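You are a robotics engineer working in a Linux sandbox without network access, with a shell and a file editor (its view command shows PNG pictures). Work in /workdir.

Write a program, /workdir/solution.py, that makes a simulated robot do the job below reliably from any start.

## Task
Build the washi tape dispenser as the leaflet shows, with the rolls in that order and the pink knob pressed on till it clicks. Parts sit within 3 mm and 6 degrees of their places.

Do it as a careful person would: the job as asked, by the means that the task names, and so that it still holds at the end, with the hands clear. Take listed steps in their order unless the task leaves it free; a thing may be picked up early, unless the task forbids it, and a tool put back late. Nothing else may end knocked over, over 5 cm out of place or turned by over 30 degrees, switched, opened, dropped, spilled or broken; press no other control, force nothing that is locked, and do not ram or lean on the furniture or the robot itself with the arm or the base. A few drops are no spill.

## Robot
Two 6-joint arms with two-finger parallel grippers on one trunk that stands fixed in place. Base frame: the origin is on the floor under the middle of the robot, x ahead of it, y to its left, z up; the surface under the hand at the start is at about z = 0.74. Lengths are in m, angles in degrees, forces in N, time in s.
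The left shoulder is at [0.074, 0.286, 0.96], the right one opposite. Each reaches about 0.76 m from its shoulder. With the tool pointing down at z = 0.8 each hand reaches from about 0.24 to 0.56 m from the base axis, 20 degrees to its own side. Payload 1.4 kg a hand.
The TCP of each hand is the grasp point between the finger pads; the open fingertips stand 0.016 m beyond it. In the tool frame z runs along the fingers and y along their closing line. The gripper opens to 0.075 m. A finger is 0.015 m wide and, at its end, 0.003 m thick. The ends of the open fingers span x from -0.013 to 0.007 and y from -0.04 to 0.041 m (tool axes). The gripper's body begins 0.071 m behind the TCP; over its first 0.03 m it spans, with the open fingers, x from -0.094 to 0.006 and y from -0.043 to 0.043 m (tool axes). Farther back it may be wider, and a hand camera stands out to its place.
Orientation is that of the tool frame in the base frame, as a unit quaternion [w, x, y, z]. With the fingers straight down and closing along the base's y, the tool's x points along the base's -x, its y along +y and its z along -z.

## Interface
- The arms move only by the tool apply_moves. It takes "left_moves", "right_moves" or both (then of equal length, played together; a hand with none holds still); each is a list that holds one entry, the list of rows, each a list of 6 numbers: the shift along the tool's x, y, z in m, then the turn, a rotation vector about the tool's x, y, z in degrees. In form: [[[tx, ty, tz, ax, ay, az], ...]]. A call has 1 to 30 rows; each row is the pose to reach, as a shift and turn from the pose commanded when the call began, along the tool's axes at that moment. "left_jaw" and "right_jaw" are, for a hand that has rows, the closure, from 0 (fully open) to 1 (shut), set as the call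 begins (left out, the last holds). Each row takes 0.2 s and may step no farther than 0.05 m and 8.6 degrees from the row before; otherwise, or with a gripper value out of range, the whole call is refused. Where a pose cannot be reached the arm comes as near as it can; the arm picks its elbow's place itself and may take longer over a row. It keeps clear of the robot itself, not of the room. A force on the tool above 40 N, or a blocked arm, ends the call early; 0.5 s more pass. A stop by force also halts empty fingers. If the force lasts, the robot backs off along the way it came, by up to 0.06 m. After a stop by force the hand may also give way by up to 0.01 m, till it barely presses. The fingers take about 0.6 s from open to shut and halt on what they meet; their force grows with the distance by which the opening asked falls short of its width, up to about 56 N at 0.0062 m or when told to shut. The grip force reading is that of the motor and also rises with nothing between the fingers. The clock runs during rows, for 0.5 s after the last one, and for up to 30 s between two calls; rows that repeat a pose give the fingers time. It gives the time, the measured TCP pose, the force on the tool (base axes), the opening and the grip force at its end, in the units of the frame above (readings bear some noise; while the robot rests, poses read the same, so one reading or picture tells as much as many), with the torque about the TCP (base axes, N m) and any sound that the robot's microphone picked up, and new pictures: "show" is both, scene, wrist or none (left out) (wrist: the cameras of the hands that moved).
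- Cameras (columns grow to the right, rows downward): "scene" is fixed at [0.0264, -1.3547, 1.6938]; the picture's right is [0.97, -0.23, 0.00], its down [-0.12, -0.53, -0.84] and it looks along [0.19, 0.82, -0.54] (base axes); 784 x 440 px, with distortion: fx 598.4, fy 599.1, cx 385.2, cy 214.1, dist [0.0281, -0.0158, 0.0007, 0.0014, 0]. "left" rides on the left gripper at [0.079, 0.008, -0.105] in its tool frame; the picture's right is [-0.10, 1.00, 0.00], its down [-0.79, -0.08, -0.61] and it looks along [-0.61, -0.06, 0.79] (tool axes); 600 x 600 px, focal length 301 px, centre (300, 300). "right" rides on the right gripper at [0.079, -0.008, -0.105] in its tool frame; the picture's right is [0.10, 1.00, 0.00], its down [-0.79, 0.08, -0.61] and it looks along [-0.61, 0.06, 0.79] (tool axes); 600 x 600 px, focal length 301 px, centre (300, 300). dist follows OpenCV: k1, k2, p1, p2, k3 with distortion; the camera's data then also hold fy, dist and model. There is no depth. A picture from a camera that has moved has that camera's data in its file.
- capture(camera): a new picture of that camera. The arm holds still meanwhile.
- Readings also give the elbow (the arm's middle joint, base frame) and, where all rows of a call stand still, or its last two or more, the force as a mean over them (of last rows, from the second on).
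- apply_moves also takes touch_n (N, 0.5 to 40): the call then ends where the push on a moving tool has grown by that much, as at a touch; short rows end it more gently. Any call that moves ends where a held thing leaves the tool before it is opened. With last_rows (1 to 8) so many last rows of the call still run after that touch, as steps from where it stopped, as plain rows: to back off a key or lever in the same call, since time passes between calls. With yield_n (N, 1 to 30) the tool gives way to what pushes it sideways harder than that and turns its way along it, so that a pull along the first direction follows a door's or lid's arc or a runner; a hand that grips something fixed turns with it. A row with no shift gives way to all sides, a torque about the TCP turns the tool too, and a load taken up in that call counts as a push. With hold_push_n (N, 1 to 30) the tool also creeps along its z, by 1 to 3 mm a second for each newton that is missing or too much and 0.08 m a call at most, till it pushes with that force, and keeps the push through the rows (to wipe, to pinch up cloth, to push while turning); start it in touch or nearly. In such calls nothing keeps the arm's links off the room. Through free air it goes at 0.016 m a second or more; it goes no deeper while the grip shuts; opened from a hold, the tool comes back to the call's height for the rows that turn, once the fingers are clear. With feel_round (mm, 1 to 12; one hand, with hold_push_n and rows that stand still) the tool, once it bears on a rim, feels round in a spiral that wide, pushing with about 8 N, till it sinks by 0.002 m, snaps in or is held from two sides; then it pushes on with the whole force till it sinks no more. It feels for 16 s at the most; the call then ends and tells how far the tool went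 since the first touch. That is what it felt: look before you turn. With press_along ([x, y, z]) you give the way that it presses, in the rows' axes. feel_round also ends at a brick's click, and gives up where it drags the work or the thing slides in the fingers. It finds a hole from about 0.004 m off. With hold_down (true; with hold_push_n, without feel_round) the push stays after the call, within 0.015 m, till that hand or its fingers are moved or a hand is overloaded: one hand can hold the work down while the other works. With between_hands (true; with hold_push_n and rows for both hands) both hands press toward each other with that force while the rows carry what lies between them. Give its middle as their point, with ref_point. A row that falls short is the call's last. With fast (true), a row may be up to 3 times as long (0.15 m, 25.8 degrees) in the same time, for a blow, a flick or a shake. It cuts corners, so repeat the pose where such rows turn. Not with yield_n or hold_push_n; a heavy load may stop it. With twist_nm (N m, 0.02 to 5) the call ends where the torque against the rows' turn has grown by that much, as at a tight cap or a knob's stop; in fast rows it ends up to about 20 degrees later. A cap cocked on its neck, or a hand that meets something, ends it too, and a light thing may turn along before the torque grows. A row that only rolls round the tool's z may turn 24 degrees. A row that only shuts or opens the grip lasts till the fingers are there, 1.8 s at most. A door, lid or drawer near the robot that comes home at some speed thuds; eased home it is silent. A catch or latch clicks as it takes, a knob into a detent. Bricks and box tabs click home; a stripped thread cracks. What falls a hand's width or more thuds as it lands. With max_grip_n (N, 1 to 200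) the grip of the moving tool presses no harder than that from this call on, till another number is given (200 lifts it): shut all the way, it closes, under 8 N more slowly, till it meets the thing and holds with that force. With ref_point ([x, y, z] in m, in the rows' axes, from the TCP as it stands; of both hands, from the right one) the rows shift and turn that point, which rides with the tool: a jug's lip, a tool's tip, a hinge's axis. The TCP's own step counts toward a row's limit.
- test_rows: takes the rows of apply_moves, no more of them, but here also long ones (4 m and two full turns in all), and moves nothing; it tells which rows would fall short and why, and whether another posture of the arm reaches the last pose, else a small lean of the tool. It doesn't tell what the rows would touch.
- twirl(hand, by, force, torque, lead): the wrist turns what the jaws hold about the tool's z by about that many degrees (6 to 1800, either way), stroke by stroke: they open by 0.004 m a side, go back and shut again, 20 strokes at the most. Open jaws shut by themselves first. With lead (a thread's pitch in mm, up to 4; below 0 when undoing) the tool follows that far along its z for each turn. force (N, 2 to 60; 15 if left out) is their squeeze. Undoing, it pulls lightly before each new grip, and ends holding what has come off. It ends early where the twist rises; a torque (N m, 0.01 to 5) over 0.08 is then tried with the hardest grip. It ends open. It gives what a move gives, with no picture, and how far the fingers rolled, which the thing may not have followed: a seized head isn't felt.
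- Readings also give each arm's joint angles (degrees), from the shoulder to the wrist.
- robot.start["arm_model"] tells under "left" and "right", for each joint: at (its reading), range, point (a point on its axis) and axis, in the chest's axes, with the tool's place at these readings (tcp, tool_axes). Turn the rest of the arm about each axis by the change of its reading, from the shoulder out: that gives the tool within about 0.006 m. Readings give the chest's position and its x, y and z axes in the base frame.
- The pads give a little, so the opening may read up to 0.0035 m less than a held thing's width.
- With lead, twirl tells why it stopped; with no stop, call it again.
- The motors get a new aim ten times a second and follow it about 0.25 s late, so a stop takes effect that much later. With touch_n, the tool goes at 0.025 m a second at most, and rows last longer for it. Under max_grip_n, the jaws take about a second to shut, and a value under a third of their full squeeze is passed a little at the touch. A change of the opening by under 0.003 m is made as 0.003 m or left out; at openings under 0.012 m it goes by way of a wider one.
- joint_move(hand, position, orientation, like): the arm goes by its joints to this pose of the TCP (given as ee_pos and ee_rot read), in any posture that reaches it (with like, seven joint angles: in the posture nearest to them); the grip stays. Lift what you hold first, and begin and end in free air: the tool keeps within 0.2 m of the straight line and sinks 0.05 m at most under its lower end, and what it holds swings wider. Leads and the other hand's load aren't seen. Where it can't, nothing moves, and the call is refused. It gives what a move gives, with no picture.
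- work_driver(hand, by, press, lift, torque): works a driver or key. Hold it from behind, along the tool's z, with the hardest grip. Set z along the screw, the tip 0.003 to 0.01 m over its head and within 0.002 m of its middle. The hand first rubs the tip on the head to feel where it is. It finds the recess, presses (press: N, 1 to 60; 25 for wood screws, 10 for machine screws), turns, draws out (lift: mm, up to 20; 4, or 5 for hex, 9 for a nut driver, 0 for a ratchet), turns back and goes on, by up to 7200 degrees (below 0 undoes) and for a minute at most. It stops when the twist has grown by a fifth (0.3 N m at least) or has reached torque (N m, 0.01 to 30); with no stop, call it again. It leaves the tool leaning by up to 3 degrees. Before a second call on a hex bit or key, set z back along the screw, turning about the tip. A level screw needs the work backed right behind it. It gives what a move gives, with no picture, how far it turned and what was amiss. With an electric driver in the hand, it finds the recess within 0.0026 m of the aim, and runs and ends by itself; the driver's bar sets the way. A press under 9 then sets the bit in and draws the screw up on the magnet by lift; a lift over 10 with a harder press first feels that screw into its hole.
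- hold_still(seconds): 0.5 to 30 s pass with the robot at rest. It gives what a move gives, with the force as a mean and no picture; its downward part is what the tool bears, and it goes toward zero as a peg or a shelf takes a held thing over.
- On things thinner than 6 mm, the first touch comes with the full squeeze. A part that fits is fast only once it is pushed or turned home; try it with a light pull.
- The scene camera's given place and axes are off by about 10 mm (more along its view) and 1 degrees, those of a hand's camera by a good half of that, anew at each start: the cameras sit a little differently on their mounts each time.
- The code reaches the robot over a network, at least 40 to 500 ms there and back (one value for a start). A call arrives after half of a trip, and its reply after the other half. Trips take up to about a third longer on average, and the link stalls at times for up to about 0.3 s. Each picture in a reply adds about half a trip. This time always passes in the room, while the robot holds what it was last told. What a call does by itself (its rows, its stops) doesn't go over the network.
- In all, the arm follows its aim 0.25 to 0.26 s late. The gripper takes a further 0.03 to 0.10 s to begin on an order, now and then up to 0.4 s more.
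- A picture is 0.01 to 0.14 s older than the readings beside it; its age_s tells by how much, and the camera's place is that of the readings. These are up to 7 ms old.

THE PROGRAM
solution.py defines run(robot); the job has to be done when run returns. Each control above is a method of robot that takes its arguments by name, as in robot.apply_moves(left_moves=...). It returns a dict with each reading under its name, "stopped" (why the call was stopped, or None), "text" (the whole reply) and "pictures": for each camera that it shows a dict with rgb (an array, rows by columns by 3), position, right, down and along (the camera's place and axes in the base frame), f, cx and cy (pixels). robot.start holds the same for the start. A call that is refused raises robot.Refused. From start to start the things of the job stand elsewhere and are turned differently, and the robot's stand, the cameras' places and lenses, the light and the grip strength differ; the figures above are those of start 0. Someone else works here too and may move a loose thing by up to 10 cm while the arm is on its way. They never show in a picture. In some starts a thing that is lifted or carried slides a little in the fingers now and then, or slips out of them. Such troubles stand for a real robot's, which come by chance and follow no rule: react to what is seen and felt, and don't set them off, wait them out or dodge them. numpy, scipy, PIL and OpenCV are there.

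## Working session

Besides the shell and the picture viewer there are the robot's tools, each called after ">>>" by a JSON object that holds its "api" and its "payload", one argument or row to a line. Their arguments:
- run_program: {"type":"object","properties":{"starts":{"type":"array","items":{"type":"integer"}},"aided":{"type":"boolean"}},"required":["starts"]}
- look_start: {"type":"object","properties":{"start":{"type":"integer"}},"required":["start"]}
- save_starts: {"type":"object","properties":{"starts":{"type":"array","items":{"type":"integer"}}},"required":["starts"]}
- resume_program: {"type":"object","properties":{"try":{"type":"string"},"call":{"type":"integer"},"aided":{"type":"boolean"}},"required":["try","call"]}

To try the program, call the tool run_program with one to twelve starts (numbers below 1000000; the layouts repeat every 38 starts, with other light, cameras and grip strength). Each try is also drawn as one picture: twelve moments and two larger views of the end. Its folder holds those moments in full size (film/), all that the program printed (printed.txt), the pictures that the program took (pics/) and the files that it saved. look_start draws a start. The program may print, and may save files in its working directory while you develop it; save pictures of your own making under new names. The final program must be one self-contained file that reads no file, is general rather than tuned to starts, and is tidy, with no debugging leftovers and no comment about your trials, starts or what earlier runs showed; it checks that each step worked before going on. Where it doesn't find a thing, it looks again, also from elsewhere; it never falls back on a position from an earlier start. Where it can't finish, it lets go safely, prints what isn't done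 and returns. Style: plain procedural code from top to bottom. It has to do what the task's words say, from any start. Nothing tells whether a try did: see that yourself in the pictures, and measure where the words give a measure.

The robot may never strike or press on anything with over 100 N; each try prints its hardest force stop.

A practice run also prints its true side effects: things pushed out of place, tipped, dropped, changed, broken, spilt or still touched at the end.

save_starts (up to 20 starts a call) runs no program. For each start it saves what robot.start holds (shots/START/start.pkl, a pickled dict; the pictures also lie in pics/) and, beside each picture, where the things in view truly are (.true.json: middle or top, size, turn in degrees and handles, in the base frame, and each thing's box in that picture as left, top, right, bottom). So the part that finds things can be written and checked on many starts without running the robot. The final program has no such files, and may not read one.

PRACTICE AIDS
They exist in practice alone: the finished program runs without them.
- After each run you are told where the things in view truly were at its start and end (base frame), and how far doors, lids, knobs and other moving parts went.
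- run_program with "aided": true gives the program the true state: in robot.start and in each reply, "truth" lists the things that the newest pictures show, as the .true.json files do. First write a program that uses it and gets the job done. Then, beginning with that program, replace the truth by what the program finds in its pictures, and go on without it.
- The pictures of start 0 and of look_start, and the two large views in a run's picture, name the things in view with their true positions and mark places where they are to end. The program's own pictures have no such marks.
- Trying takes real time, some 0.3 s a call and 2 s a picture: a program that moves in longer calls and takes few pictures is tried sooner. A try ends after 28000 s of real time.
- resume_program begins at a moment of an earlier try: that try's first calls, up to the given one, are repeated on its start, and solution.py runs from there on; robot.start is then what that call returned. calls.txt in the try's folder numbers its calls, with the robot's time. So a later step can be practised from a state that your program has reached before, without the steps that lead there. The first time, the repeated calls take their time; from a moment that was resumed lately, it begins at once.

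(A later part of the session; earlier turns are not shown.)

```bash
cd /workdir && cat src/f_survey.py src/g_plan.py
```

```text
# ---------------------------------------------------------------- calibration
# The readings are off by joint offsets, a shifted foot and a shifted camera. The open fingers in the picture tell
# where the camera sits, and pictures of the dispenser's base from several sides tell the rest.

def begin(robot):
    start = robot.start
    for hand in HANDS:
        axes, picture = start["arm_model"][hand]["point"], start["pictures"][hand]
        foot = shift(*(np.array(start["chest position"]) + [axes[0][0], axes[0][1], axes[1][2]]))
        mount = inv(read_pose(start, hand)) @ read_camera(picture)
        arms[hand] = dict(foot=foot, true_foot=foot, offsets=np.zeros(6), mount=mount, given_mount=mount, q=np.zeros(6),
                          park=angles(inv(foot) @ shift(0.28, 0.47 * SIDE[hand], 0.97) @ DOWN), views=[])
    note(start)
    kinds = {"base": BASE, "dowel": DOWEL, "left cheek": CHEEK, "right cheek": CHEEK, "bar": BAR, "knob": KNOB, **ROLLS}
    things.update({name: dict(kind=what, on=None, pose=None) for name, what in kinds.items()})
    fixtures[:] = [(PLATFORM, shift(z=arms["left"]["foot"][2, 3])), (TABLE, shift(0.6, 0, BOARD_TOP))]
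    for hand in HANDS:
        take_aim(robot, hand)


def place_base(T):
    things["base"]["pose"] = T
    fixtures[2:4] = [(BOARD, T), (LEAFLET, T)]


def rough_base(view, expected):
    """The base's pose in a view whose camera may be some degrees off."""
    X = inv(view["camera"]) @ expected
    sight = X[:3, 3] / np.linalg.norm(X[:3, 3])
    grid = np.arange(-0.17, 0.171, 0.012)
    turns = products(products(turn(0, grid), turn(1, grid)), np.array([pose(np.r_[0, 0, 0, sight * a * DEG]) for a in (-7, -3.5, 0, 3.5, 7)]))
    others = surroundings(view, "base")[-6:]
    T = best_of(view, BASE["solids"], expected, view["camera"] @ turns @ X, [(BOARD, expected)] + others)
    found = []
    for pockets in (0, 1, -1):
        start = T @ shift(y=pockets * POCKET_PITCH)
        found.append(fit(view, BASE["solids"], expected, [(BOARD, start)] + others, (20, 20, 20, 6, 6, 6), reaches=(16, 10, 6, 3, 3), start=start))
        if found[-1][1] > 0.93:
            break
    return max(found, key=lambda item: item[1])


def find_base(robot, hand):
    for x, y, pitch in ((0.38, 0.06, 18), (0.46, 0.0, 25), (0.36, 0.2, 15), (0.3, -0.03, 10)):
        travel(robot, hand, shift(x, y * SIDE[hand], 0.98) @ ry(-pitch) @ DOWN)
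        view = snap(robot, hand)
        found = [rough_base(view, T) for _, T in guesses(view, BASE, shift(z=BOARD_TOP), BASE["yaws"][0], 2)]
        T, share = max(found, key=lambda item: item[1], default=(None, 0))
        log("first base view", share)
        if share > 0.8:
            arms[hand]["views"].append(dict(view, base=inv(view["camera"]) @ T))
            return T
    raise Failed("the dispenser's base is not in sight")


def base_views(hand, count):
    """Tool poses that show the base, as unlike each other as the arm allows."""
    turns = products(products(rz(np.arange(-100, 101, 20)), ry(-np.arange(-10, 51, 15))), rx([-25, 0, 25]) @ DOWN)
    tools = shift(*things["base"]["pose"][:3, 3]) @ products(turns, shift(x=[-0.015, -0.03], z=[-0.12, -0.19]))
    q = angles_for(hand, tools)
    q = q[(leeway(hand, q) > 8) & (tools[:, 2, 3] > BOARD_TOP + 0.10)]
    q = q[arm_clearance(hand, q, FULL_OPENING, obstacles(hand)) > 0.025]
    chosen = [arms[hand]["q"]]
    for _ in range(count):
        chosen.append(q[np.linalg.norm((q[:, None] - chosen) * [2, 1, 1, 1, 1.5, 0.7], axis=2).min(1).argmax()])
    return tool_at(hand, np.array(sorted(chosen[1:], key=lambda q: q[5])))


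def calibrate_mount(hand, views):
    """The camera's place on the hand, from the fingers' outline in the mean of some views."""
    arm = arms[hand]
    view = dict(views[0], image=np.mean([view["image"] for view in views], 0), camera=arm["given_mount"])
    shapes = [[hull(body["corners"] / MM + [0, s * view["width"] / 2 / MM, 0]) for body in FINGERS[s]] for s in (1, -1)]
    tips, roots = [[solid(shape, BLACK) for finger in shapes for shape in finger[part]] for part in (slice(2), slice(2, 3))]
    across, along = np.arange(-14, 15) * MM, np.arange(-20, 21, 2) * MM
    shifts = view["camera"] @ shift(*np.meshgrid(across, across, along)).reshape(-1, 4, 4) @ inv(view["camera"])
    T = best_of(view, tips, shift(), shifts, [(roots + PALM[:1], shift())])
    T, share = fit(view, tips, shift(), [(roots + PALM[:1], T)], (6, 6, 8, 0.4, 0.4, 0.4), reaches=(5, 3, 3), start=T)
    arm["finger_mount"] = inv(T) @ arm["given_mount"] if share > 0.5 else None
    log("mount", hand, share, unpose(inv(arm["given_mount"]) @ inv(T) @ arm["given_mount"]) / ([MM] * 3 + [DEG] * 3))


def calibrate():
    """Fits both arms' errors and the base's place to all views of the base."""
    base = things["base"]["pose"]
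    scale = np.r_[np.tile([3 * DEG] * 6 + [9 * MM] * 3 + [0.4 * DEG] * 3 + [4 * MM] * 3 + [0.5 * DEG] * 3, 2), 0.1, 0.1, 10 * DEG]
    hands = [hand for hand in HANDS if arms[hand]["views"]]
    angles_seen = {hand: np.array([view["q"] for view in arms[hand]["views"]]) for hand in hands}
    bases_seen = {hand: np.array([view["base"] for view in arms[hand]["views"]]) for hand in hands}

    def adopt(x):
        for hand, errors in zip(HANDS, (x * scale)[:36].reshape(2, 3, 6)):
            arm = arms[hand]
            arm.update(offsets=errors[0], true_foot=arm["foot"] @ pose(errors[1]), mount=arm["given_mount"] @ pose(errors[2]))
        dx, dy, yaw = (x * scale)[36:]
        return shift(base[0, 3] + dx, base[1, 3] + dy, BOARD_TOP) @ turn(2, yaw)

    def misfit(x):
        T, misses = adopt(x), [x]
        for hand in hands:
            arm = arms[hand]
            seen = tool_at(hand, angles_seen[hand]) @ arm["mount"] @ bases_seen[hand]
            misses.append((unpose(inv(T) @ seen) / ([1.0 * MM] * 3 + [0.3 * DEG] * 3)).ravel())
            if arm.get("finger_mount") is not None:
                misses.append(unpose(inv(arm["mount"]) @ arm["finger_mount"]) / ([0.7 * MM] * 3 + [0.3 * DEG] * 3))
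        return np.concatenate(misses)

    result = least_squares(misfit, np.zeros(39), loss="soft_l1", f_scale=2.0, max_nfev=25)
    place_base(adopt(result.x))
    log("calibrated", np.sqrt(np.mean(result.fun[39:] ** 2)), things["base"]["pose"][:3, 3] / MM)


def calibrate_arm(robot, hand):
    arm = arms[hand]
    T = find_base(robot, hand)
    if things["base"]["pose"] is None:
        place_base(shift(T[0, 3], T[1, 3], BOARD_TOP))
    calibrate()
    views = []
    for target in base_views(hand, 6):
        travel(robot, hand, target)
        view = snap(robot, hand)
        views.append(view)
        T, share = rough_base(view, things["base"]["pose"])
        log("base view", share)
        if share > 0.8:
            arm["views"].append(dict(view, base=inv(view["camera"]) @ T))
            calibrate()
    calibrate_mount(hand, views)
    calibrate()


# ---------------------------------------------------------------- finding the parts

def measure(view, name, expected, spread, axes=np.eye(4), reaches=(14, 6, 3)):
    """A thing's pose near where it is expected, and from 0 to 1 how surely it is there."""
    what, others = things[name]["kind"], surroundings(view, name)
    T, share = fit(view, what["solids"], expected, others, spread, axes, reaches)
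    in_sight, match = coloured(view, what, T, others)
    log("measure", name, share, in_sight, match, unpose(T @ shift(*-expected[:3, 3]) @ inv(expected @ shift(*-expected[:3, 3])))[3:] / DEG, (T - expected)[:3, 3] / MM)
    return T, share * min(1, match / (0.45 if what["hollow"] else 0.7)) * min(1, in_sight / 0.3)


def spot(views, name, heights=(0,)):
    """Searches views for a thing that lies about. Notes its pose and tells whether it was found."""
    what, best, best_pose = things[name]["kind"], 0.55, None
    taken = [(other["kind"]["solids"], where(key)) for key, other in things.items() if key != name and other["pose"] is not None]
    for height in heights:
        for rest, yaws in zip(what["rests"], what["yaws"]):
            found = [(score - 0.5 * np.linalg.norm((T - view["camera"])[:3, 3]), view, T) for view in views
                     for score, T in guesses(view, what, shift(z=BOARD_TOP + height) @ rest, yaws, 4 if what["colour"] == WOOD else 2)
                     if clearance(carry(T, what["inner"]), taken).min() > -4 * MM]
            for _, view, T in sorted(found, key=lambda item: -item[0])[:5]:
                T, sureness = measure(view, name, T, (10, 10, 4, 10, 10, 10), reaches=(8, 5, 3))
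                if sureness > best:
                    best, best_pose = sureness, T
                if best > 0.85:
                    break
            if best > 0.75:
                break
    log("spot", name, best, None if best_pose is None else best_pose[:3, 3] / MM)
    if best_pose is not None:
        things[name]["pose"] = best_pose
    return best_pose is not None


def overviews(robot, hand, places):
    """Views of the table from places given as (x, y) from the base, towards this hand's side, and the tool's pitch."""
    base, views = things["base"]["pose"], []
    for x, y, pitch in places:
        target = shift(min(base[0, 3] + x, 0.56), base[1, 3] + y * SIDE[hand], 0.96) @ ry(-pitch) @ DOWN
        try:
            travel(robot, hand, target)
        except Failed:
            continue
        views.append(snap(robot, hand))
    return views


def survey(robot):
    views = []
    for hand in HANDS:
        park(robot, OTHER[hand])
        calibrate_arm(robot, hand)
        views += overviews(robot, hand, [(-0.17, 0.06, 0), (-0.02, 0.22, 20), (-0.17, 0.28, 0)])
    for view in views:
        view["camera"] = tool_at(view["hand"], view["q"]) @ arms[view["hand"]]["mount"]
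    for name in list(things)[1:]:
        spot(views, name)
    cheeks = [things[hand + " cheek"] for hand in HANDS]
    if all(cheek["pose"] is not None for cheek in cheeks) and cheeks[0]["pose"][1, 3] < cheeks[1]["pose"][1, 3]:
        cheeks[0]["pose"], cheeks[1]["pose"] = cheeks[1]["pose"], cheeks[0]["pose"]
    for name, stand in (("left cheek", CHEEK_HOLDER), ("right cheek", CHEEK_HOLDER), ("dowel", DOWEL_RESTS)):
        if things[name]["pose"] is not None:
            T = where(name)
            fixtures.append((stand, shift(*T[:3, 3]) @ turn(2, np.arctan2(-T[0, 1], T[1, 1]))))


# ---------------------------------------------------------------- choosing grasps

PLAY, RELAY_COST = 14 * MM, 2.5


def reach_cost(hand, tools, approach):
    """Grows as the arm nears its limits at these tool poses or at the start of their approach; inf beyond them."""
    ends = np.array([tools, shift(*approach) @ tools])
    q = angles_for(hand, ends)
    spare = leeway(hand, q).min(0)
    cost = 4 * np.exp(-np.maximum(spare, 0) / 7) + 0.15 * ((q[0] / [2, 9, 9, 2, 1, 2]) ** 2).sum(-1)
    return np.where((spare > 0) & (tools[..., 2, 2] < -0.2), cost, np.inf)


def hold_costs(hand, what, poses, scene, approach, play, least_gap=0.0):
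    """For each pose of a part and each of its grasps: the cost of holding it so, and the tool's pose.

    The fingers need play beyond the part's width.
    """
    costs, chosen = [], []
    for hold in what["grasps"]:
        tools = poses[:, None] @ what["symmetries"] @ hold["tool"]
        cost = reach_cost(hand, tools, approach)
        order = np.argsort(cost, 1)[:, :8 if len(poses) == 1 else 3]
        tools, cost = np.take_along_axis(tools, order[..., None, None], 1), np.take_along_axis(cost, order, 1)
        able = np.isfinite(cost)
        if able.any():
            gap = arm_clearance(hand, angles_for(hand, tools[able]), min(hold["width"] + play, FULL_OPENING), scene)
            cost[able] += np.where(gap > least_gap, 3 * np.exp(-np.maximum(gap, least_gap) / (3 * MM)), np.inf)
        best = np.arange(len(poses)), cost.argmin(1)
        costs.append(cost[best])
        chosen.append(tools[best])
    return np.stack(costs, 1), np.stack(chosen, 1)


def best_hold(hand, name, T, hold, approach=UP, play=PLAY):
    """The easiest tool pose for this grasp of the part at T, among those that its symmetry allows."""
    what = dict(things[name]["kind"], grasps=[hold])
    cost, tools = hold_costs(hand, what, T[None], hindrances(name, T), approach, play, -3 * MM)
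    if not np.isfinite(cost[0, 0]):
        raise Failed("no room for the hand")
    return tools[0, 0]


def hindrances(name, T):
    """The scene for a hand that holds a part at T; the rolls in the pockets give way to the fingers."""
    among_rolls = name in ROLLS and np.linalg.norm((inv(where("base")) @ T - GOALS[name])[:3, 3]) < 0.01
    return room(name, *[key for key in ROLLS if among_rolls and things[key]["on"] == "base"])


def free_spots(name, count):
    """Places on the board with the most room around them, where both hands reach."""
    grid = np.array([(x, y, BOARD_TOP + 0.012) for x in np.arange(0.28, 0.56, 0.015) for y in np.arange(-0.3, 0.31, 0.015)])
    x, y, _ = carry(inv(fixtures[2][1]), grid).T
    grid = grid[(x > -0.175) & (x < 0.07) & (abs(y) < 0.35)]
    merit = clearance(grid, room(name)[4:], 0.09) - 0.12 * abs(grid[:, 1])
    spots = []
    for i in np.argsort(-merit):
        if len(spots) < count and all(np.linalg.norm(grid[i] - spot) > 0.05 for spot in spots):
            spots.append(grid[i])
    return np.array(spots) * [1, 1, 0] + [0, 0, BOARD_TOP]


def plan(name, goal):
    """The hand and tool pose to pick a part with, and where to set it down for a new grasp (None: at its goal)."""
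    what, scene = things[name]["kind"], room(name)
    prices = np.array([hold["cost"] for hold in what["grasps"]])
    picks, onward, stops = {}, {}, {hand: [None] * len(prices) for hand in HANDS}
    for hand in HANDS:
        picks[hand] = hold_costs(hand, what, where(name)[None], scene, UP, PLAY)
        onward[hand] = hold_costs(hand, what, goal[None], hindrances(name, goal), what["approach"], 3 * MM)[0][0] + prices
        onward[hand][[hand not in what["hands"] or not hold["final"] for hold in what["grasps"]]] = np.inf
    if min((picks[hand][0][0] + onward[hand]).min() for hand in HANDS) > RELAY_COST:
        rests = np.array([rz(yaw) @ rest for rest, yaws in what["stands"] for yaw in yaws])
        places = products(shift(*free_spots(name, 8).T), rests)
        places = places[clearance(carry(places, what["skin"]), scene[4:], 0.02).min(1) > 0.012]
        there = {hand: hold_costs(hand, what, places, scene, UP, PLAY)[0] for hand in HANDS}
        for _ in range(2):
            remaining = RELAY_COST + np.min([(there[hand] + onward[hand]).min(1) for hand in HANDS], 0)
            for hand in HANDS:
                relayed = there[hand] + remaining[:, None] + prices
                for g in np.flatnonzero(relayed.min(0) < onward[hand]):
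                    onward[hand][g], stops[hand][g] = relayed[:, g].min(), places[relayed[:, g].argmin()]
    hand = min(HANDS, key=lambda hand: (picks[hand][0][0] + onward[hand]).min())
    total = picks[hand][0][0] + onward[hand]
    g = total.argmin()
    log("plan", name, hand, g, picks[hand][0][0][g], onward[hand][g], None if stops[hand][g] is None else unpose(stops[hand][g]) / ([MM] * 3 + [DEG] * 3))
    if not np.isfinite(total[g]):
        raise Failed("no grasp within reach")
    return hand, what["grasps"][g], stops[hand][g]
```

```bash
cd /workdir && cat src/h_hands.py src/z_debug.py build.py resume.py show.py off.py; ls exp; cat exp/seat.py exp/first.py exp/closeup.py
```

```text
# ---------------------------------------------------------------- picking and placing

def distance(A, B):
    return np.linalg.norm((A - B)[:3, 3])


def find(robot, name):
    """Searches the table for a part that is not where it was."""
    things[name].update(on=None, pose=None)
    for hand in HANDS:
        park(robot, OTHER[hand])
        if spot(overviews(robot, hand, [(-0.17, 0.06, 0), (-0.02, 0.22, 20), (-0.17, 0.28, 0)]), name):
            return
    raise Failed(f"the {name} is not in sight")


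def see_base(view):
    T, sureness = measure(view, "base", where("base"), (3, 3, 2, 1, 1, 1.5), reaches=(10, 5, 3))
    if sureness < 0.6:
        raise Failed("the base is not where it was")
    record("base", T)


def see_grip(view, name, spread=(1.5, 0.7, 1.5, 1.5, 3, 1.5)):
    """Measures how a part sits in the fingers. A large slip is believed only if it suits the picture much better."""
    hand, solids, others = view["hand"], things[name]["kind"]["solids"], surroundings(view, name)
    T, share = fit(view, solids, where(name), others, spread, tool(hand), (4, 3))
    log("grip", name, share, dp(inv(tool(hand)) @ T @ inv(things[name]["pose"])))
    if share < 0.85:
        slipped, wide_share = fit(view, solids, where(name), others, (5, 1, 6, 3, 12, 3), tool(hand), (16, 10, 5, 3))
        log("grip wide", name, wide_share, dp(inv(tool(hand)) @ slipped @ inv(things[name]["pose"])))
        if wide_share > share + 0.15:
            T, share = slipped, wide_share
    if share > 0.6:
        record(name, T, hand)


def pick(robot, hand, name, hold):
    what = things[name]["kind"]
    park(robot, OTHER[hand])
    set_jaw(robot, hand, hold["width"] + PLAY)
    for _ in range(3):
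        expected = where(name)
        travel(robot, hand, shift(*UP) @ best_hold(hand, name, expected, hold))
        T, sureness = measure(snap(robot, hand), name, expected, (5, 5, 2.5, 5, 5, 5))
        if sureness < 0.6:
            things[name]["pose"] = None
            raise Failed(f"the {name} is not where it was")
        record(name, T)
        if distance(T, expected) < 5 * MM:
            break
    tools = T @ what["symmetries"] @ hold["tool"]
    target = tools[np.einsum("nij,ij->n", tools[:, :3, :3], tool(hand)[:3, :3]).argmax()]
    slide(robot, hand, target)
    settle(robot, hand, target, 1.6 * MM, 2)
    log("at grasp", dp(inv(target) @ tool(hand)))
    set_jaw(robot, hand, 0, what["squeeze"])
    log("width", arms[hand]["width"] / MM, hold["width"] / MM)
    if not -5 * MM < arms[hand]["width"] - hold["width"] < 2 * MM:
        raise Failed(f"the fingers missed the {name}")
    x, _, z, _, pitch, _ = unpose(inv(tool(hand)) @ target)
    things[name].update(on=hand, pose=pose([x, 0, z, 0, pitch, 0]) @ inv(target) @ T)
    slide(robot, hand, shift(*UP) @ tool(hand))
    see_grip(snap(robot, hand), name)


def carrying_pose(hand, name, T, approach, play):
    """The part's pose, alike to T by symmetry, at which the hand that has it is most at ease."""
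    grip = things[name]["pose"]
    return best_hold(hand, name, T, dict(tool=inv(grip), width=arms[hand]["width"]), approach, play) @ grip


def bring_to(robot, hand, name, T, move=slide, **options):
    return move(robot, hand, T @ inv(things[name]["pose"]), **options)


def let_go(robot, hand, name, width, on=None):
    T = where(name)
    set_jaw(robot, hand, width)
    record(name, T, on)
    slide(robot, hand, shift(*UP) @ tool(hand))


def set_down(robot, hand, name, hold, place):
    T = carrying_pose(hand, name, place, UP, PLAY)
    bring_to(robot, hand, name, shift(z=0.015) @ T, travel)
    see_grip(snap(robot, hand), name)
    bring_to(robot, hand, name, shift(z=-MM) @ T)
    log("set down", dp(inv(shift(*T[:3, 3])) @ where(name) @ inv(T) @ shift(*T[:3, 3])))
    let_go(robot, hand, name, hold["width"] + PLAY)


def entry(name, end, aside):
    """A part's way into its place, in the base's frame: one end of its foot goes in first and finds the end wall."""
    axis, half, foot, depth, tilt = things[name]["kind"]["tenon"]
    along, across = np.eye(3)[axis] * end, np.eye(3)[1 - axis]
    edge = shift(*(half * along + [0, 0, foot]))
    dip = 2 * half * np.sin(tilt * DEG)
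    stages = np.array([(1, -2.5, depth + 5 * MM), (1, -2.5, depth - dip - MM), (1, 1.5, depth - dip - 2 * MM),
                       (0.5, 1, depth / 2 - dip / 2 - 3 * MM), (0, 0, -4 * MM)])
    steps = [stages[0]] + [step for a, b, n in zip(stages, stages[1:], (5, 4, 3, 3)) for step in np.linspace(a, b, n + 1)[1:]]
    return np.array([shift(*(along * inward * MM * bool(tilt) + across * aside + [0, 0, height])) @ GOALS[name] @ edge
                     @ pose(np.r_[0, 0, 0, np.cross([0, 0, 1], along) * lean * tilt * DEG]) @ inv(edge) for lean, inward, height in steps])


def offset(name):
    """How far a part is from its goal, along the base's axes."""
    return (inv(where("base")) @ where(name) - GOALS[name])[:3, 3]


def seat(robot, hand, name, hold):
    """Lowers a part into its mortise, pocket or slot."""
    goal = where("base") @ GOALS[name]
    spin = inv(goal) @ carrying_pose(hand, name, goal, UP, 3 * MM)

    def tools(poses):
        return where("base") @ poses @ spin @ inv(things[name]["pose"])

    end = min((1, -1), key=lambda end: reach_cost(hand, tools(entry(name, end, 0)[0]), UP))
    travel(robot, hand, shift(z=0.012) @ tools(entry(name, end, 0)[0]))
    for aside in np.array([0, 0, 0.5, -0.5, 0, 1, -1, 0.5, -0.5, 1.5, -1.5, 0]) * MM:
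        see_base(snap(robot, hand))
        way = tools(entry(name, end, aside))
        follow(robot, hand, angles_for(hand, np.concatenate([way[:1], way])))
        view = snap(robot, hand)
        see_base(view)
        log("down", name, aside / MM, offset(name) / MM, arms[hand]["force"])
        if offset(name)[2] < 2.5 * MM:
            break
        slide(robot, hand, shift(z=0.004) @ way[0])
    else:
        raise Failed(f"the {name} does not go in")
    if DBG.get("again", 0) > 0:
        DBG["again"] -= 1
        slide(robot, hand, shift(z=0.025) @ tool(hand))
        return seat(robot, hand, name, hold)
    let_go(robot, hand, name, hold["width"] + (3 * MM if name in ROLLS else 10 * MM), "base")
    things[name]["pose"] = GOALS[name]
    view = snap(robot, hand)
    see_base(view)
    T, sureness = measure(view, name, where(name), (1, 1, 2, 3, 3, 3), reaches=(5, 3))
    log("seated", name, sureness, dp(inv(where(name)) @ T))


def bring(robot, name):
    for _ in range(4):
        if things[name]["pose"] is None:
            find(robot, name)
        hand, hold, stop = plan(name, where("base") @ GOALS[name])
        try:
            pick(robot, hand, name, hold)
        except Failed as why:
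            log("FAILED", why)
            continue
        if stop is None:
            return seat(robot, hand, name, hold)
        set_down(robot, hand, name, hold, stop)


# DEBUG
import pickle, time, os
np.set_printoptions(precision=2, suppress=True, linewidth=200)
DBG = dict(n=0, f=None, t0=time.time(), clock=0, calls=0, truth={})
def log(*a):
    if DBG['f'] is None: DBG['f'] = open('log.txt', 'w', buffering=1)
    print(f"[{DBG['calls']} {DBG['clock']:.0f}s {time.time()-DBG['t0']:.0f}r]", *[round(float(x), 2) if isinstance(x, (float, np.floating)) else x for x in a], file=DBG['f'])
def log_reply(hand, reply):
    DBG['clock'] = reply['clock']
    extra = [l for l in reply['text'].split('\n') if not l.startswith(('left_', 'right_', 'chest', 'clock', 'left joints allow', 'right joints allow', 'stops so far'))]
    if extra: log('TEXT', hand, extra)
    a = arms[hand]
    with open('moves.txt', 'a') as f: print(DBG['calls'], hand, *np.r_[a['motors'] / DEG, (a['aim'] - a['motors']) / DEG, a['force'], reply[hand + '_torque'], tool(hand)[:3, 3] / MM, a['width'] / MM, reply[hand + '_grasp_force']].round(2), file=f)
    for k in reply:
        if 'sound' in k or 'heard' in k: log('KEY', k, reply[k])
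def log_view(view):
    view['n'] = DBG['n']; DBG['n'] += 1
    log('VIEW', view['n'], view['hand'])
    cv2.imwrite(f"v{view['n']:03d}.jpg", view['image'][::-1, ::-1, ::-1].clip(0, 255).astype(np.uint8), [1, 95])
    state = dict(view={k: v for k, v in view.items() if k != 'image'}, things={n: {k: v for k, v in t.items() if k != 'kind'} for n, t in things.items()},
                 arms={h: {k: v for k, v in a.items() if k != 'views'} for h, a in arms.items()}, fixtures=[([k for k, v in globals().items() if v is s][0], T) for s, T in fixtures], calls=DBG['calls'])
    pickle.dump(state, open(f"v{view['n']:03d}.pkl", 'wb'))
    return view
def log_fit(view, T, points, good):
    if 'n' not in view: return
    with open(f"v{view['n']:03d}.fit", 'ab') as f: pickle.dump((pixels(view, carry(inv(view['camera']) @ T, points)), good), f)
def dp(T): return unpose(T) / ([MM] * 3 + [DEG] * 3)
def dump_state():
    pickle.dump(dict(things={n: {k: v for k, v in t.items() if k != 'kind'} for n, t in things.items()}, arms={h: {k: v for k, v in a.items() if k != 'views'} for h, a in arms.items()},
                fixtures=[([k for k, v in globals().items() if v is s][0], T) for s, T in fixtures]), open(f"state{DBG['calls']:03d}.pkl", 'wb'))
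    log('STATE', DBG['calls'])
class Counting:
    def __init__(s, r): s.r = r; s.start = r.start; s.Refused = r.Refused
    def __getattr__(s, k):
        f = getattr(s.r, k)
        def g(*a, **b):
            DBG['calls'] += 1
            return f(*a, **b)
        return g
import sys,glob
parts=sorted(glob.glob('/workdir/src/[a-y]_*.py'))+['/workdir/src/z_debug.py']
s=''.join(open(p).read() for p in parts)
open('/workdir/lib.py','w').write(s)
if len(sys.argv)>1: s+='\n\n'+open(sys.argv[1]).read()
else: s+='\n\n_run = run\ndef run(robot):\n    _run(Counting(robot))\n'
open('/workdir/solution.py','w').write(s)
# resume.py run statefile exp : builds solution.py with an embedded state
import sys,pickle,subprocess,base64
run,st,exp=sys.argv[1:4]
subprocess.run(['python3','build.py',exp])
s=pickle.load(open(f'runs/{run}/{st}.pkl','rb')); s.pop('view',None)
open('solution.py','a').write('''

STATE=pickle.loads(__import__('base64').b64decode(%r))
def restore(robot):
    K={"base": BASE, "dowel": DOWEL, "left cheek": CHEEK, "right cheek": CHEEK, "bar": BAR, "knob": KNOB, **ROLLS}
    things.update({k:dict(t,kind=K[k]) for k,t in STATE['things'].items()})
    arms.update({h:dict(a,views=[]) for h,a in STATE['arms'].items()})
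    fixtures[:]=[(globals()[k],T) for k,T in STATE['fixtures']]
    return Counting(robot)
''' % base64.b64encode(pickle.dumps(s)))
print('calls',s.get('calls'))
import sys,pickle,cv2,numpy as np,os
# show.py run cols scale n[:x0,y0,x1,y1] ...
run,cols,sc=sys.argv[1],int(sys.argv[2]),float(sys.argv[3]); ims=[]
for a in sys.argv[4:]:
    n,*c=a.split(':'); raw=n.endswith('r'); n=int(n.rstrip('r')); im=cv2.imread(f'runs/{run}/v{n:03d}.jpg'); im=(255*(im/255.)**0.75).astype(np.uint8)
    im=cv2.resize(im,None,fx=sc,fy=sc,interpolation=cv2.INTER_CUBIC if sc>1 else cv2.INTER_AREA)
    if os.path.exists(f'runs/{run}/v{n:03d}.fit') and not raw:
        f=open(f'runs/{run}/v{n:03d}.fit','rb')
        while True:
            try: uv,good=pickle.load(f)
            except EOFError: break
            for u,g in zip(uv,good): cv2.circle(im,tuple(((599.5-u)*sc*16-8).astype(int).tolist()),12 if sc>1 else 6,(0,255,0) if g else (0,0,255),-1,cv2.LINE_AA,4)
    if c:
        x0,y0,x1,y1=[int(int(v)*sc) for v in c[0].split(',')]; im=im[y0:y1,x0:x1].copy()
    cv2.putText(im,str(n),(4,18),0,0.6,(255,255,0),2); ims.append(im)
H=max(i.shape[0] for i in ims); W=max(i.shape[1] for i in ims)
ims=[cv2.copyMakeBorder(i,0,H-i.shape[0],0,W-i.shape[1],0) for i in ims]
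while len(ims)%cols: ims.append(0*ims[0])
cv2.imwrite('v/m.jpg',np.vstack([np.hstack(ims[i:i+cols]) for i in range(0,len(ims),cols)]),[1,90])
import os,sys
exec(open('/workdir/lib.py').read())
FITS=[]
def log(*a):
    if VERB: print(*[round(float(x),2) if isinstance(x,(float,np.floating)) else x for x in a])
VERB=False
def log_fit(view,T,points,good): FITS.append((view,pixels(view,carry(inv(view['camera'])@T,points)),good))
KINDS={"base": BASE, "dowel": DOWEL, "left cheek": CHEEK, "right cheek": CHEEK, "bar": BAR, "knob": KNOB, **ROLLS}
def load(run,n,state=True):
    s=pickle.load(open(f'/workdir/runs/{run}/v{n:03d}.pkl','rb')); v=s['view']
    v['image']=np.ascontiguousarray(cv2.imread(f'/workdir/runs/{run}/v{n:03d}.jpg')[::-1,::-1,::-1]).astype(np.float32)
    if state:
        things.clear(); things.update({k:dict(dict(on=None),**t,kind=KINDS[k]) if 'on' not in t else dict(t,kind=KINDS[k]) for k,t in s['things'].items()})
        arms.clear(); arms.update({h:dict(a,views=[]) for h,a in s['arms'].items()})
        fixtures[:]=[(globals()[k],T) for k,T in s['fixtures']]
    return v
def pic(view,sc=1,crop=None,fits=True,im=None):
    im=view['image'] if im is None else im
    im=(255*(im[::-1,::-1,::-1].clip(0,255)/255.)**0.75).astype(np.uint8); im=cv2.resize(im,None,fx=sc,fy=sc,interpolation=cv2.INTER_CUBIC if sc>1 else cv2.INTER_AREA)
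    for v,uv,good in FITS if fits else []:
        if v is view:
            for u,g in zip(uv,good): cv2.circle(im,tuple(((599.5-u)*sc*16-8).astype(int).tolist()),12 if sc>1 else 6,(0,255,0) if g else (0,0,255),-1,cv2.LINE_AA,4)
    if crop: x0,y0,x1,y1=[int(c*sc) for c in crop]; im=im[y0:y1,x0:x1]
    return im
def sheet(ims,cols):
    H=max(i.shape[0] for i in ims); W=max(i.shape[1] for i in ims)
    ims=[cv2.copyMakeBorder(i,0,H-i.shape[0],0,W-i.shape[1],0) for i in ims]
    while len(ims)%cols: ims.append(0*ims[0])
    cv2.imwrite('/workdir/v/m.jpg',np.vstack([np.hstack(ims[i:i+cols]) for i in range(0,len(ims),cols)]),[1,90])

LAY=pickle.load(open('/workdir/layouts.pkl','rb'))
def layout(k):
    load('010_start0',19)
    for a in arms.values(): a.update(true_foot=a['foot'],offsets=np.zeros(6),q=a['park'],width=0.075)
    L=LAY[k]; get=lambda n:[t for t in L if t['name']==n]
    d=get('dowel')[0]['centre']; B=shift(d[0]+.163,d[1],BOARD_TOP); del fixtures[2:]
    for t in things.values(): t.update(on=None,pose=None)
    place_base(B)
    things['dowel']['pose']=B@shift(-.163,0,.021); fixtures.append((DOWEL_RESTS,where('dowel')))
    for h in HANDS: things[h+' cheek']['pose']=B@shift(-.136,.17*SIDE[h],.033); fixtures.append((CHEEK_HOLDER,where(h+' cheek')))
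    def tilt(t): return ry(-t['tilt'])
    for n,t in zip(ROLLS,get('patterned roll')): things[n]['pose']=shift(*t['centre'])@tilt(t)@rx(-90)
    for t in get('end knob'): things['knob']['pose']=shift(*t['centre'][:2],t['centre'][2]+.001)@tilt(t)@rx(-90)
    for t in get('tear bar'): things['bar']['pose']=shift(*t['centre'][:2],t['centre'][2]-.002*(t['tilt']<10))@rz(t['yaw']+90)@ry(t['tilt'])
closeup.py
feel.py
first.py
rep.py
seat.py
survey.py
def run(robot):
    robot=restore(robot)
    for name in ["left cheek","right cheek","bar"]:
        DBG['again']=5
        try: bring(robot,name)
        except Failed as e: log("GAVE UP",name,e); return
        dump_state()
def run(robot):
    robot=Counting(robot); begin(robot); survey(robot); dump_state()
    for name in ["left cheek","right cheek",*ROLLS]:
        try: bring(robot,name)
        except Failed as e: log("GAVE UP",name,e); return
        dump_state()
def look_at(robot, hand, point, way, dist):
    """camera at point - way*dist"""
    way=np.array(way,float); way/=np.linalg.norm(way)
    rng=np.random.default_rng(0)
    R=np.tile(np.eye(4),(6000,1,1)); R[:,:3,:3]=Rotation.random(6000,random_state=1).as_matrix()
    best=None
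    for d in (dist,dist*1.2,dist*1.5,dist*2):
        cams=shift(*(point-way*d))@R
        loc=carry(inv(cams),point[None])[:,0]
        ok=(loc[:,2]>0.8*d)&(loc[:,1]<0.1*d)
        tools=cams[ok]@inv(arms[hand]['mount']); q=angles_for(hand,tools)
        k=leeway(hand,q)>5; q,tools=q[k],tools[k]
        if not len(q): continue
        gap=arm_clearance(hand,q,0.075,obstacles(hand))
        if gap.max()>0.012:
            i=(np.minimum(gap,0.025)/MM+np.minimum(leeway(hand,q),20)/2).argmax()
            try: travel(robot,hand,tools[i])
            except Failed as e: log('F',e); continue
            log('look',way,d,gap[i]/MM); return snap(robot,hand)
    log('no look',way)
def run(robot):
    robot=restore(robot); hand='left'; name='left cheek'
    park(robot,'left')
    tip=(where('dowel')@shift(y=-0.082))[:3,3]
    for way in ((1,0.3,-1.2),(0,0,-1),(0,1,-1),(0,1,-.4)): look_at(robot,'right',tip,way,0.1)
    pick(robot,hand,name,CHEEK['grasps'][1]); see_grip(snap(robot,hand),name)
    bring_to(robot,hand,name,shift(0.40,0.05,0.92),travel)
    for way in ((0,1,0),(1,1,0.3),(1,0.3,0.2),(0.3,1,-0.6),(0.3,1,0.6)): look_at(robot,'right',(where(name)@shift(z=-0.02))[:3,3],way,0.09)
    park(robot,'right'); dump_state()
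    bring_to(robot,hand,name,shift(0.40,0.2,0.83),travel)
    let_go(robot,hand,name,0.04); things[name]['pose']=None
    hand,hold,stop=plan('knob',where('base')@GOALS['knob'])
    pick(robot,hand,'knob',hold); see_grip(snap(robot,hand),'knob')
    T=carrying_pose(hand,'knob',shift(0.42,-0.02,0.92),UP,0.003)
    bring_to(robot,hand,'knob',T,travel)
    for way in ((0,-1,0),(.6,-1,0),(0,-1,-.6)): look_at(robot,OTHER[hand],where('knob')[:3,3],way,0.09)
    dump_state()
```

View /workdir/start0/pics/000_scene.png

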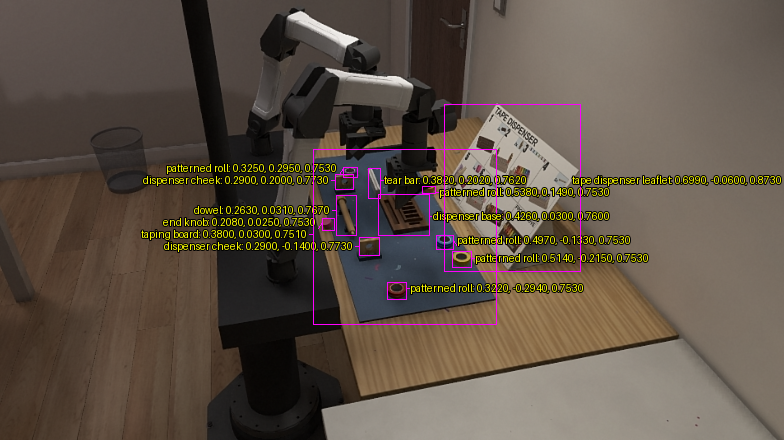

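```bash
cd /workdir && grep -v "still moving" runs/018_start0/log.txt | sed -n 1,200p | cut -c1-170
```

```text
[0 0s 1r] plan left cheek left 1 0.04 0.5 None
[5 130s 6r] VIEW 0 left
[5 130s 6r] measure left cheek 0.9 1.0 0.99 [-0.4   0.46 -0.05] [-1.58  0.69  1.69]
[7 133s 8r] at grasp [-0.59  0.93  1.13 -0.02  0.12  0.14]
[8 136s 9r] width 9.2 10.0
[11 140s 14r] VIEW 1 left
[11 140s 14r] grip left cheek 0.91 [-0.77 -0.38 -0.43  0.47  0.06  0.51]
[14 146s 20r] VIEW 2 left
[14 146s 20r] measure base 0.99 0.96 0.95 [ 0.11  0.18 -0.01] [-0.74  0.56 -0.31]
[17 153s 28r] VIEW 3 left
[17 153s 28r] measure base 0.98 0.92 0.9 [-0.07  0.29 -0.04] [-0.85  0.08  0.08]
[17 153s 28r] down left cheek 0.0 [-0.15  0.06 -0.97] [-1.  -0.3  0.7]
[20 158s 33r] VIEW 4 left
[20 158s 33r] measure base 1.0 0.95 0.94 [ 0.08 -0.35 -0.  ] [ 1.01 -0.5   0.5 ]
[22 164s 40r] VIEW 5 left
[22 164s 40r] measure base 0.98 0.92 0.89 [-0.09  0.35  0.02] [-0.78  0.69 -0.41]
[22 164s 40r] down left cheek 0.0 [ 0.02  0.03 -0.98] [-0.5  0.2 -0.1]
[26 170s 46r] VIEW 6 left
[26 170s 46r] measure base 1.0 0.95 0.95 [ 0.1  -0.33  0.02] [ 0.84 -0.33  0.42]
[29 177s 57r] VIEW 7 left
[29 177s 57r] measure base 0.98 0.92 0.9 [-0.1   0.3  -0.03] [-0.82  0.23 -0.53]
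[29 177s 57r] down left cheek 0.0 [ 0.    0.02 -1.  ] [-1.1 -0.1  0.8]
[33 183s 64r] VIEW 8 left
[33 183s 64r] measure base 1.0 0.95 0.95 [ 0.08 -0.32  0.01] [ 0.76 -0.37  0.43]
[35 190s 72r] VIEW 9 left
[35 190s 72r] measure base 0.99 0.92 0.89 [-0.08  0.33  0.01] [-0.8   0.38 -0.42]
[35 190s 72r] down left cheek 0.0 [-0.05 -0.07 -1.02] [-1.6  0.5  1. ]
[38 194s 77r] VIEW 10 left
[38 194s 77r] measure base 1.0 0.95 0.94 [ 0.09 -0.32  0.04] [ 1.   -0.36  0.64]
[41 202s 87r] VIEW 11 left
[41 202s 87r] measure base 0.98 0.92 0.9 [-0.09  0.3  -0.03] [-0.9   0.47 -0.66]
[41 202s 87r] down left cheek 0.0 [-0.06  0.11 -1.02] [-1.8  0.5  1.5]
[44 207s 92r] VIEW 12 left
[44 207s 92r] measure base 1.0 0.95 0.95 [ 0.06 -0.32  0.06] [ 1.02 -0.29  0.58]
[46 213s 101r] VIEW 13 left
[46 213s 101r] measure base 0.98 0.92 0.9 [-0.08  0.32 -0.06] [-1.23  0.26 -0.49]
[46 213s 101r] down left cheek 0.0 [-0.07 -0.03 -0.92] [-1.   0.5  0.1]
[50 219s 109r] VIEW 14 left
[50 219s 109r] measure base 0.99 0.95 0.85 [-0.03 -0.05 -0.02] [-0.02 -0.21  0.76]
[50 219s 109r] measure left cheek 0.84 1.0 0.99 [-0.13 -0.37  0.51] [-0.18  0.34 -0.52]
[50 219s 109r] seated left cheek 0.84 [-0.18  0.34 -0.53 -0.14 -0.36  0.51]
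[50 219s 109r] STATE 50
[50 219s 109r] plan right cheek right 2 0.57 0.27 None
[54 229s 116r] VIEW 15 right
[54 229s 116r] measure right cheek 0.85 1.0 0.98 [-1.2  -0.06 -0.31] [ 0.44 -0.81  1.53]
[57 234s 119r] at grasp [ 0.44 -0.86 -1.21  0.06  0.2   0.02]
[58 236s 121r] width 9.2 10.0
[62 242s 130r] VIEW 16 right
[62 242s 130r] grip right cheek 0.84 [-0.22  0.09 -0.03 -0.83  0.34  0.16]
[62 242s 130r] grip wide right cheek 0.84 [-0.25  0.12  0.03 -0.91  0.36  0.05]
[66 249s 136r] VIEW 17 right
[66 249s 136r] measure base 0.98 0.93 0.95 [-0.05 -0.55  0.04] [ 1.55 -1.15 -0.56]
[68 255s 143r] VIEW 18 right
[68 255s 143r] measure base 0.99 0.91 0.93 [0.02 0.29 0.04] [-0.53 -0.5  -0.18]
[68 255s 143r] down right cheek 0.0 [1.96 0.65 5.68] [-1.3 -1.5  3. ]
[73 263s 151r] VIEW 19 right
[73 263s 151r] measure base 0.99 0.92 0.93 [ 0.   -0.27  0.  ] [ 0.65 -0.14  0.05]
[75 269s 157r] VIEW 20 right
[75 269s 157r] measure base 0.99 0.92 0.93 [-0.    0.33 -0.02] [-0.31  0.2  -0.38]
[75 269s 157r] down right cheek 0.0 [2.25 0.71 5.89] [-1.5 -0.9  3.2]
[80 278s 166r] VIEW 21 right
[80 278s 166r] measure base 0.99 0.92 0.94 [ 0.07 -0.55 -0.03] [1.4  0.65 1.04]
[83 286s 176r] VIEW 22 right
[83 286s 177r] measure base 0.99 0.91 0.93 [-0.08  0.52  0.03] [-1.42 -0.68 -0.83]
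[83 286s 177r] down right cheek 0.5 [2.26 0.84 5.77] [-0.7  0.   3.7]
[88 295s 185r] VIEW 23 right
[88 295s 185r] measure base 0.99 0.92 0.95 [-0.09 -0.22 -0.  ] [ 0.13 -0.29  0.42]
[91 303s 194r] VIEW 24 right
[91 303s 194r] measure base 0.99 0.91 0.93 [0.1  0.22 0.01] [-0.08  0.15 -0.09]
[91 303s 194r] down right cheek -0.5 [2.31 0.51 5.77] [-0.5 -0.6  3. ]
[94 307s 199r] VIEW 25 right
[94 307s 200r] measure base 1.0 0.92 0.94 [-0.03 -0.36 -0.04] [0.58 0.3  0.43]
[97 315s 208r] VIEW 26 right
[97 315s 208r] measure base 0.99 0.91 0.93 [0.02 0.32 0.05] [-0.56 -0.22 -0.62]
[97 315s 208r] down right cheek 0.0 [1.97 0.73 5.65] [-1.9 -0.7  2.5]
[100 320s 213r] VIEW 27 right
[100 320s 213r] measure base 0.99 0.92 0.94 [ 0.02 -0.31 -0.03] [0.64 0.55 0.62]
[103 327s 221r] VIEW 28 right
[103 327s 221r] measure base 0.99 0.91 0.93 [0.   0.38 0.02] [-0.56 -0.28 -0.45]
[103 327s 221r] down right cheek 1.0 [2.27 0.99 5.88] [-0.5  0.2  3.2]
[106 332s 226r] VIEW 29 right
[106 332s 227r] measure base 0.98 0.91 0.95 [ 0.   -0.4  -0.04] [0.64 0.03 0.54]
[109 339s 235r] VIEW 30 right
[109 339s 235r] measure base 0.99 0.91 0.94 [-0.04  0.36  0.02] [-0.73 -0.28 -0.7 ]
[109 339s 235r] down right cheek -1.0 [2.12 0.4  5.72] [-1.6 -0.5  3.6]
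[112 344s 239r] VIEW 31 right
[112 344s 239r] measure base 0.99 0.92 0.94 [-0.   -0.35 -0.03] [0.39 0.24 0.61]
[114 350s 245r] VIEW 32 right
[114 350s 245r] measure base 0.99 0.91 0.93 [0.03 0.34 0.05] [-0.5  -0.04 -0.64]
[114 350s 245r] down right cheek 0.5 [1.88 0.89 5.68] [-1.9 -0.6  3.4]
[116 353s 248r] VIEW 33 right
[116 353s 248r] measure base 1.0 0.92 0.95 [ 0.01 -0.32 -0.04] [ 0.83 -0.15  0.68]
[119 361s 256r] VIEW 34 right
[119 361s 256r] measure base 0.99 0.91 0.93 [-0.07  0.32 -0.  ] [-0.57 -0.32 -0.77]
[119 361s 256r] down right cheek -0.5 [2.17 0.58 5.7 ] [-2.6 -0.4  3.6]
[122 365s 260r] VIEW 35 right
[122 365s 260r] measure base 1.0 0.92 0.94 [ 0.07 -0.34  0.  ] [0.48 0.68 0.91]
[125 373s 269r] VIEW 36 right
[125 373s 269r] measure base 1.0 0.91 0.93 [-0.    0.61  0.1 ] [-0.82 -0.19 -1.48]
[125 373s 269r] down right cheek 1.5 [ 3.13  2.95 16.68] [-1.9 -2.1  6.8]
[128 377s 274r] VIEW 37 right
[128 377s 274r] measure base 0.98 0.91 0.95 [ 0.02 -0.63 -0.07] [1.06 0.23 1.42]
[131 385s 282r] VIEW 38 right
[131 385s 282r] measure base 0.99 0.92 0.92 [-0.08  0.34  0.02] [-0.69 -0.6  -0.9 ]
[131 385s 282r] down right cheek -1.5 [2.1  0.26 5.76] [-1.8 -0.8  2.4]
[133 388s 285r] VIEW 39 right
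[133 388s 285r] measure base 1.0 0.92 0.94 [ 0.02 -0.33 -0.02] [0.28 0.35 0.7 ]
[135 394s 291r] VIEW 40 right
[135 394s 291r] measure base 0.99 0.91 0.93 [0.06 0.33 0.01] [-0.15  0.03 -0.6 ]
[135 394s 291r] down right cheek 0.0 [1.92 0.8  5.66] [-0.7 -0.1  2.5]
[136 396s 293r] GAVE UP right cheek the right cheek does not go in
```

```bash
cd /workdir && python3 show.py 018_start0 3 2.2 15:180,200,420,440 16:180,200,420,440 17r:180,200,420,440 18r:180,200,420,440 36r:180,200,420,440 3r:180,200,420,440; ls runs/018_start0 runs/018_start0/film | head -40
```

```text
runs/018_start0:
calls.txt
film
film.png
log.txt
moves.txt
pics
printed.txt
solution.py
state050.pkl
v000.fit
v000.jpg
v000.pkl
v001.fit
v001.jpg
v001.pkl
v002.fit
v002.jpg
v002.pkl
v003.fit
v003.jpg
v003.pkl
v004.fit
v004.jpg
v004.pkl
v005.fit
v005.jpg
v005.pkl
v006.fit
v006.jpg
v006.pkl
v007.fit
v007.jpg
v007.pkl
v008.fit
v008.jpg
v008.pkl
v009.fit
v009.jpg
v009.pkl
```

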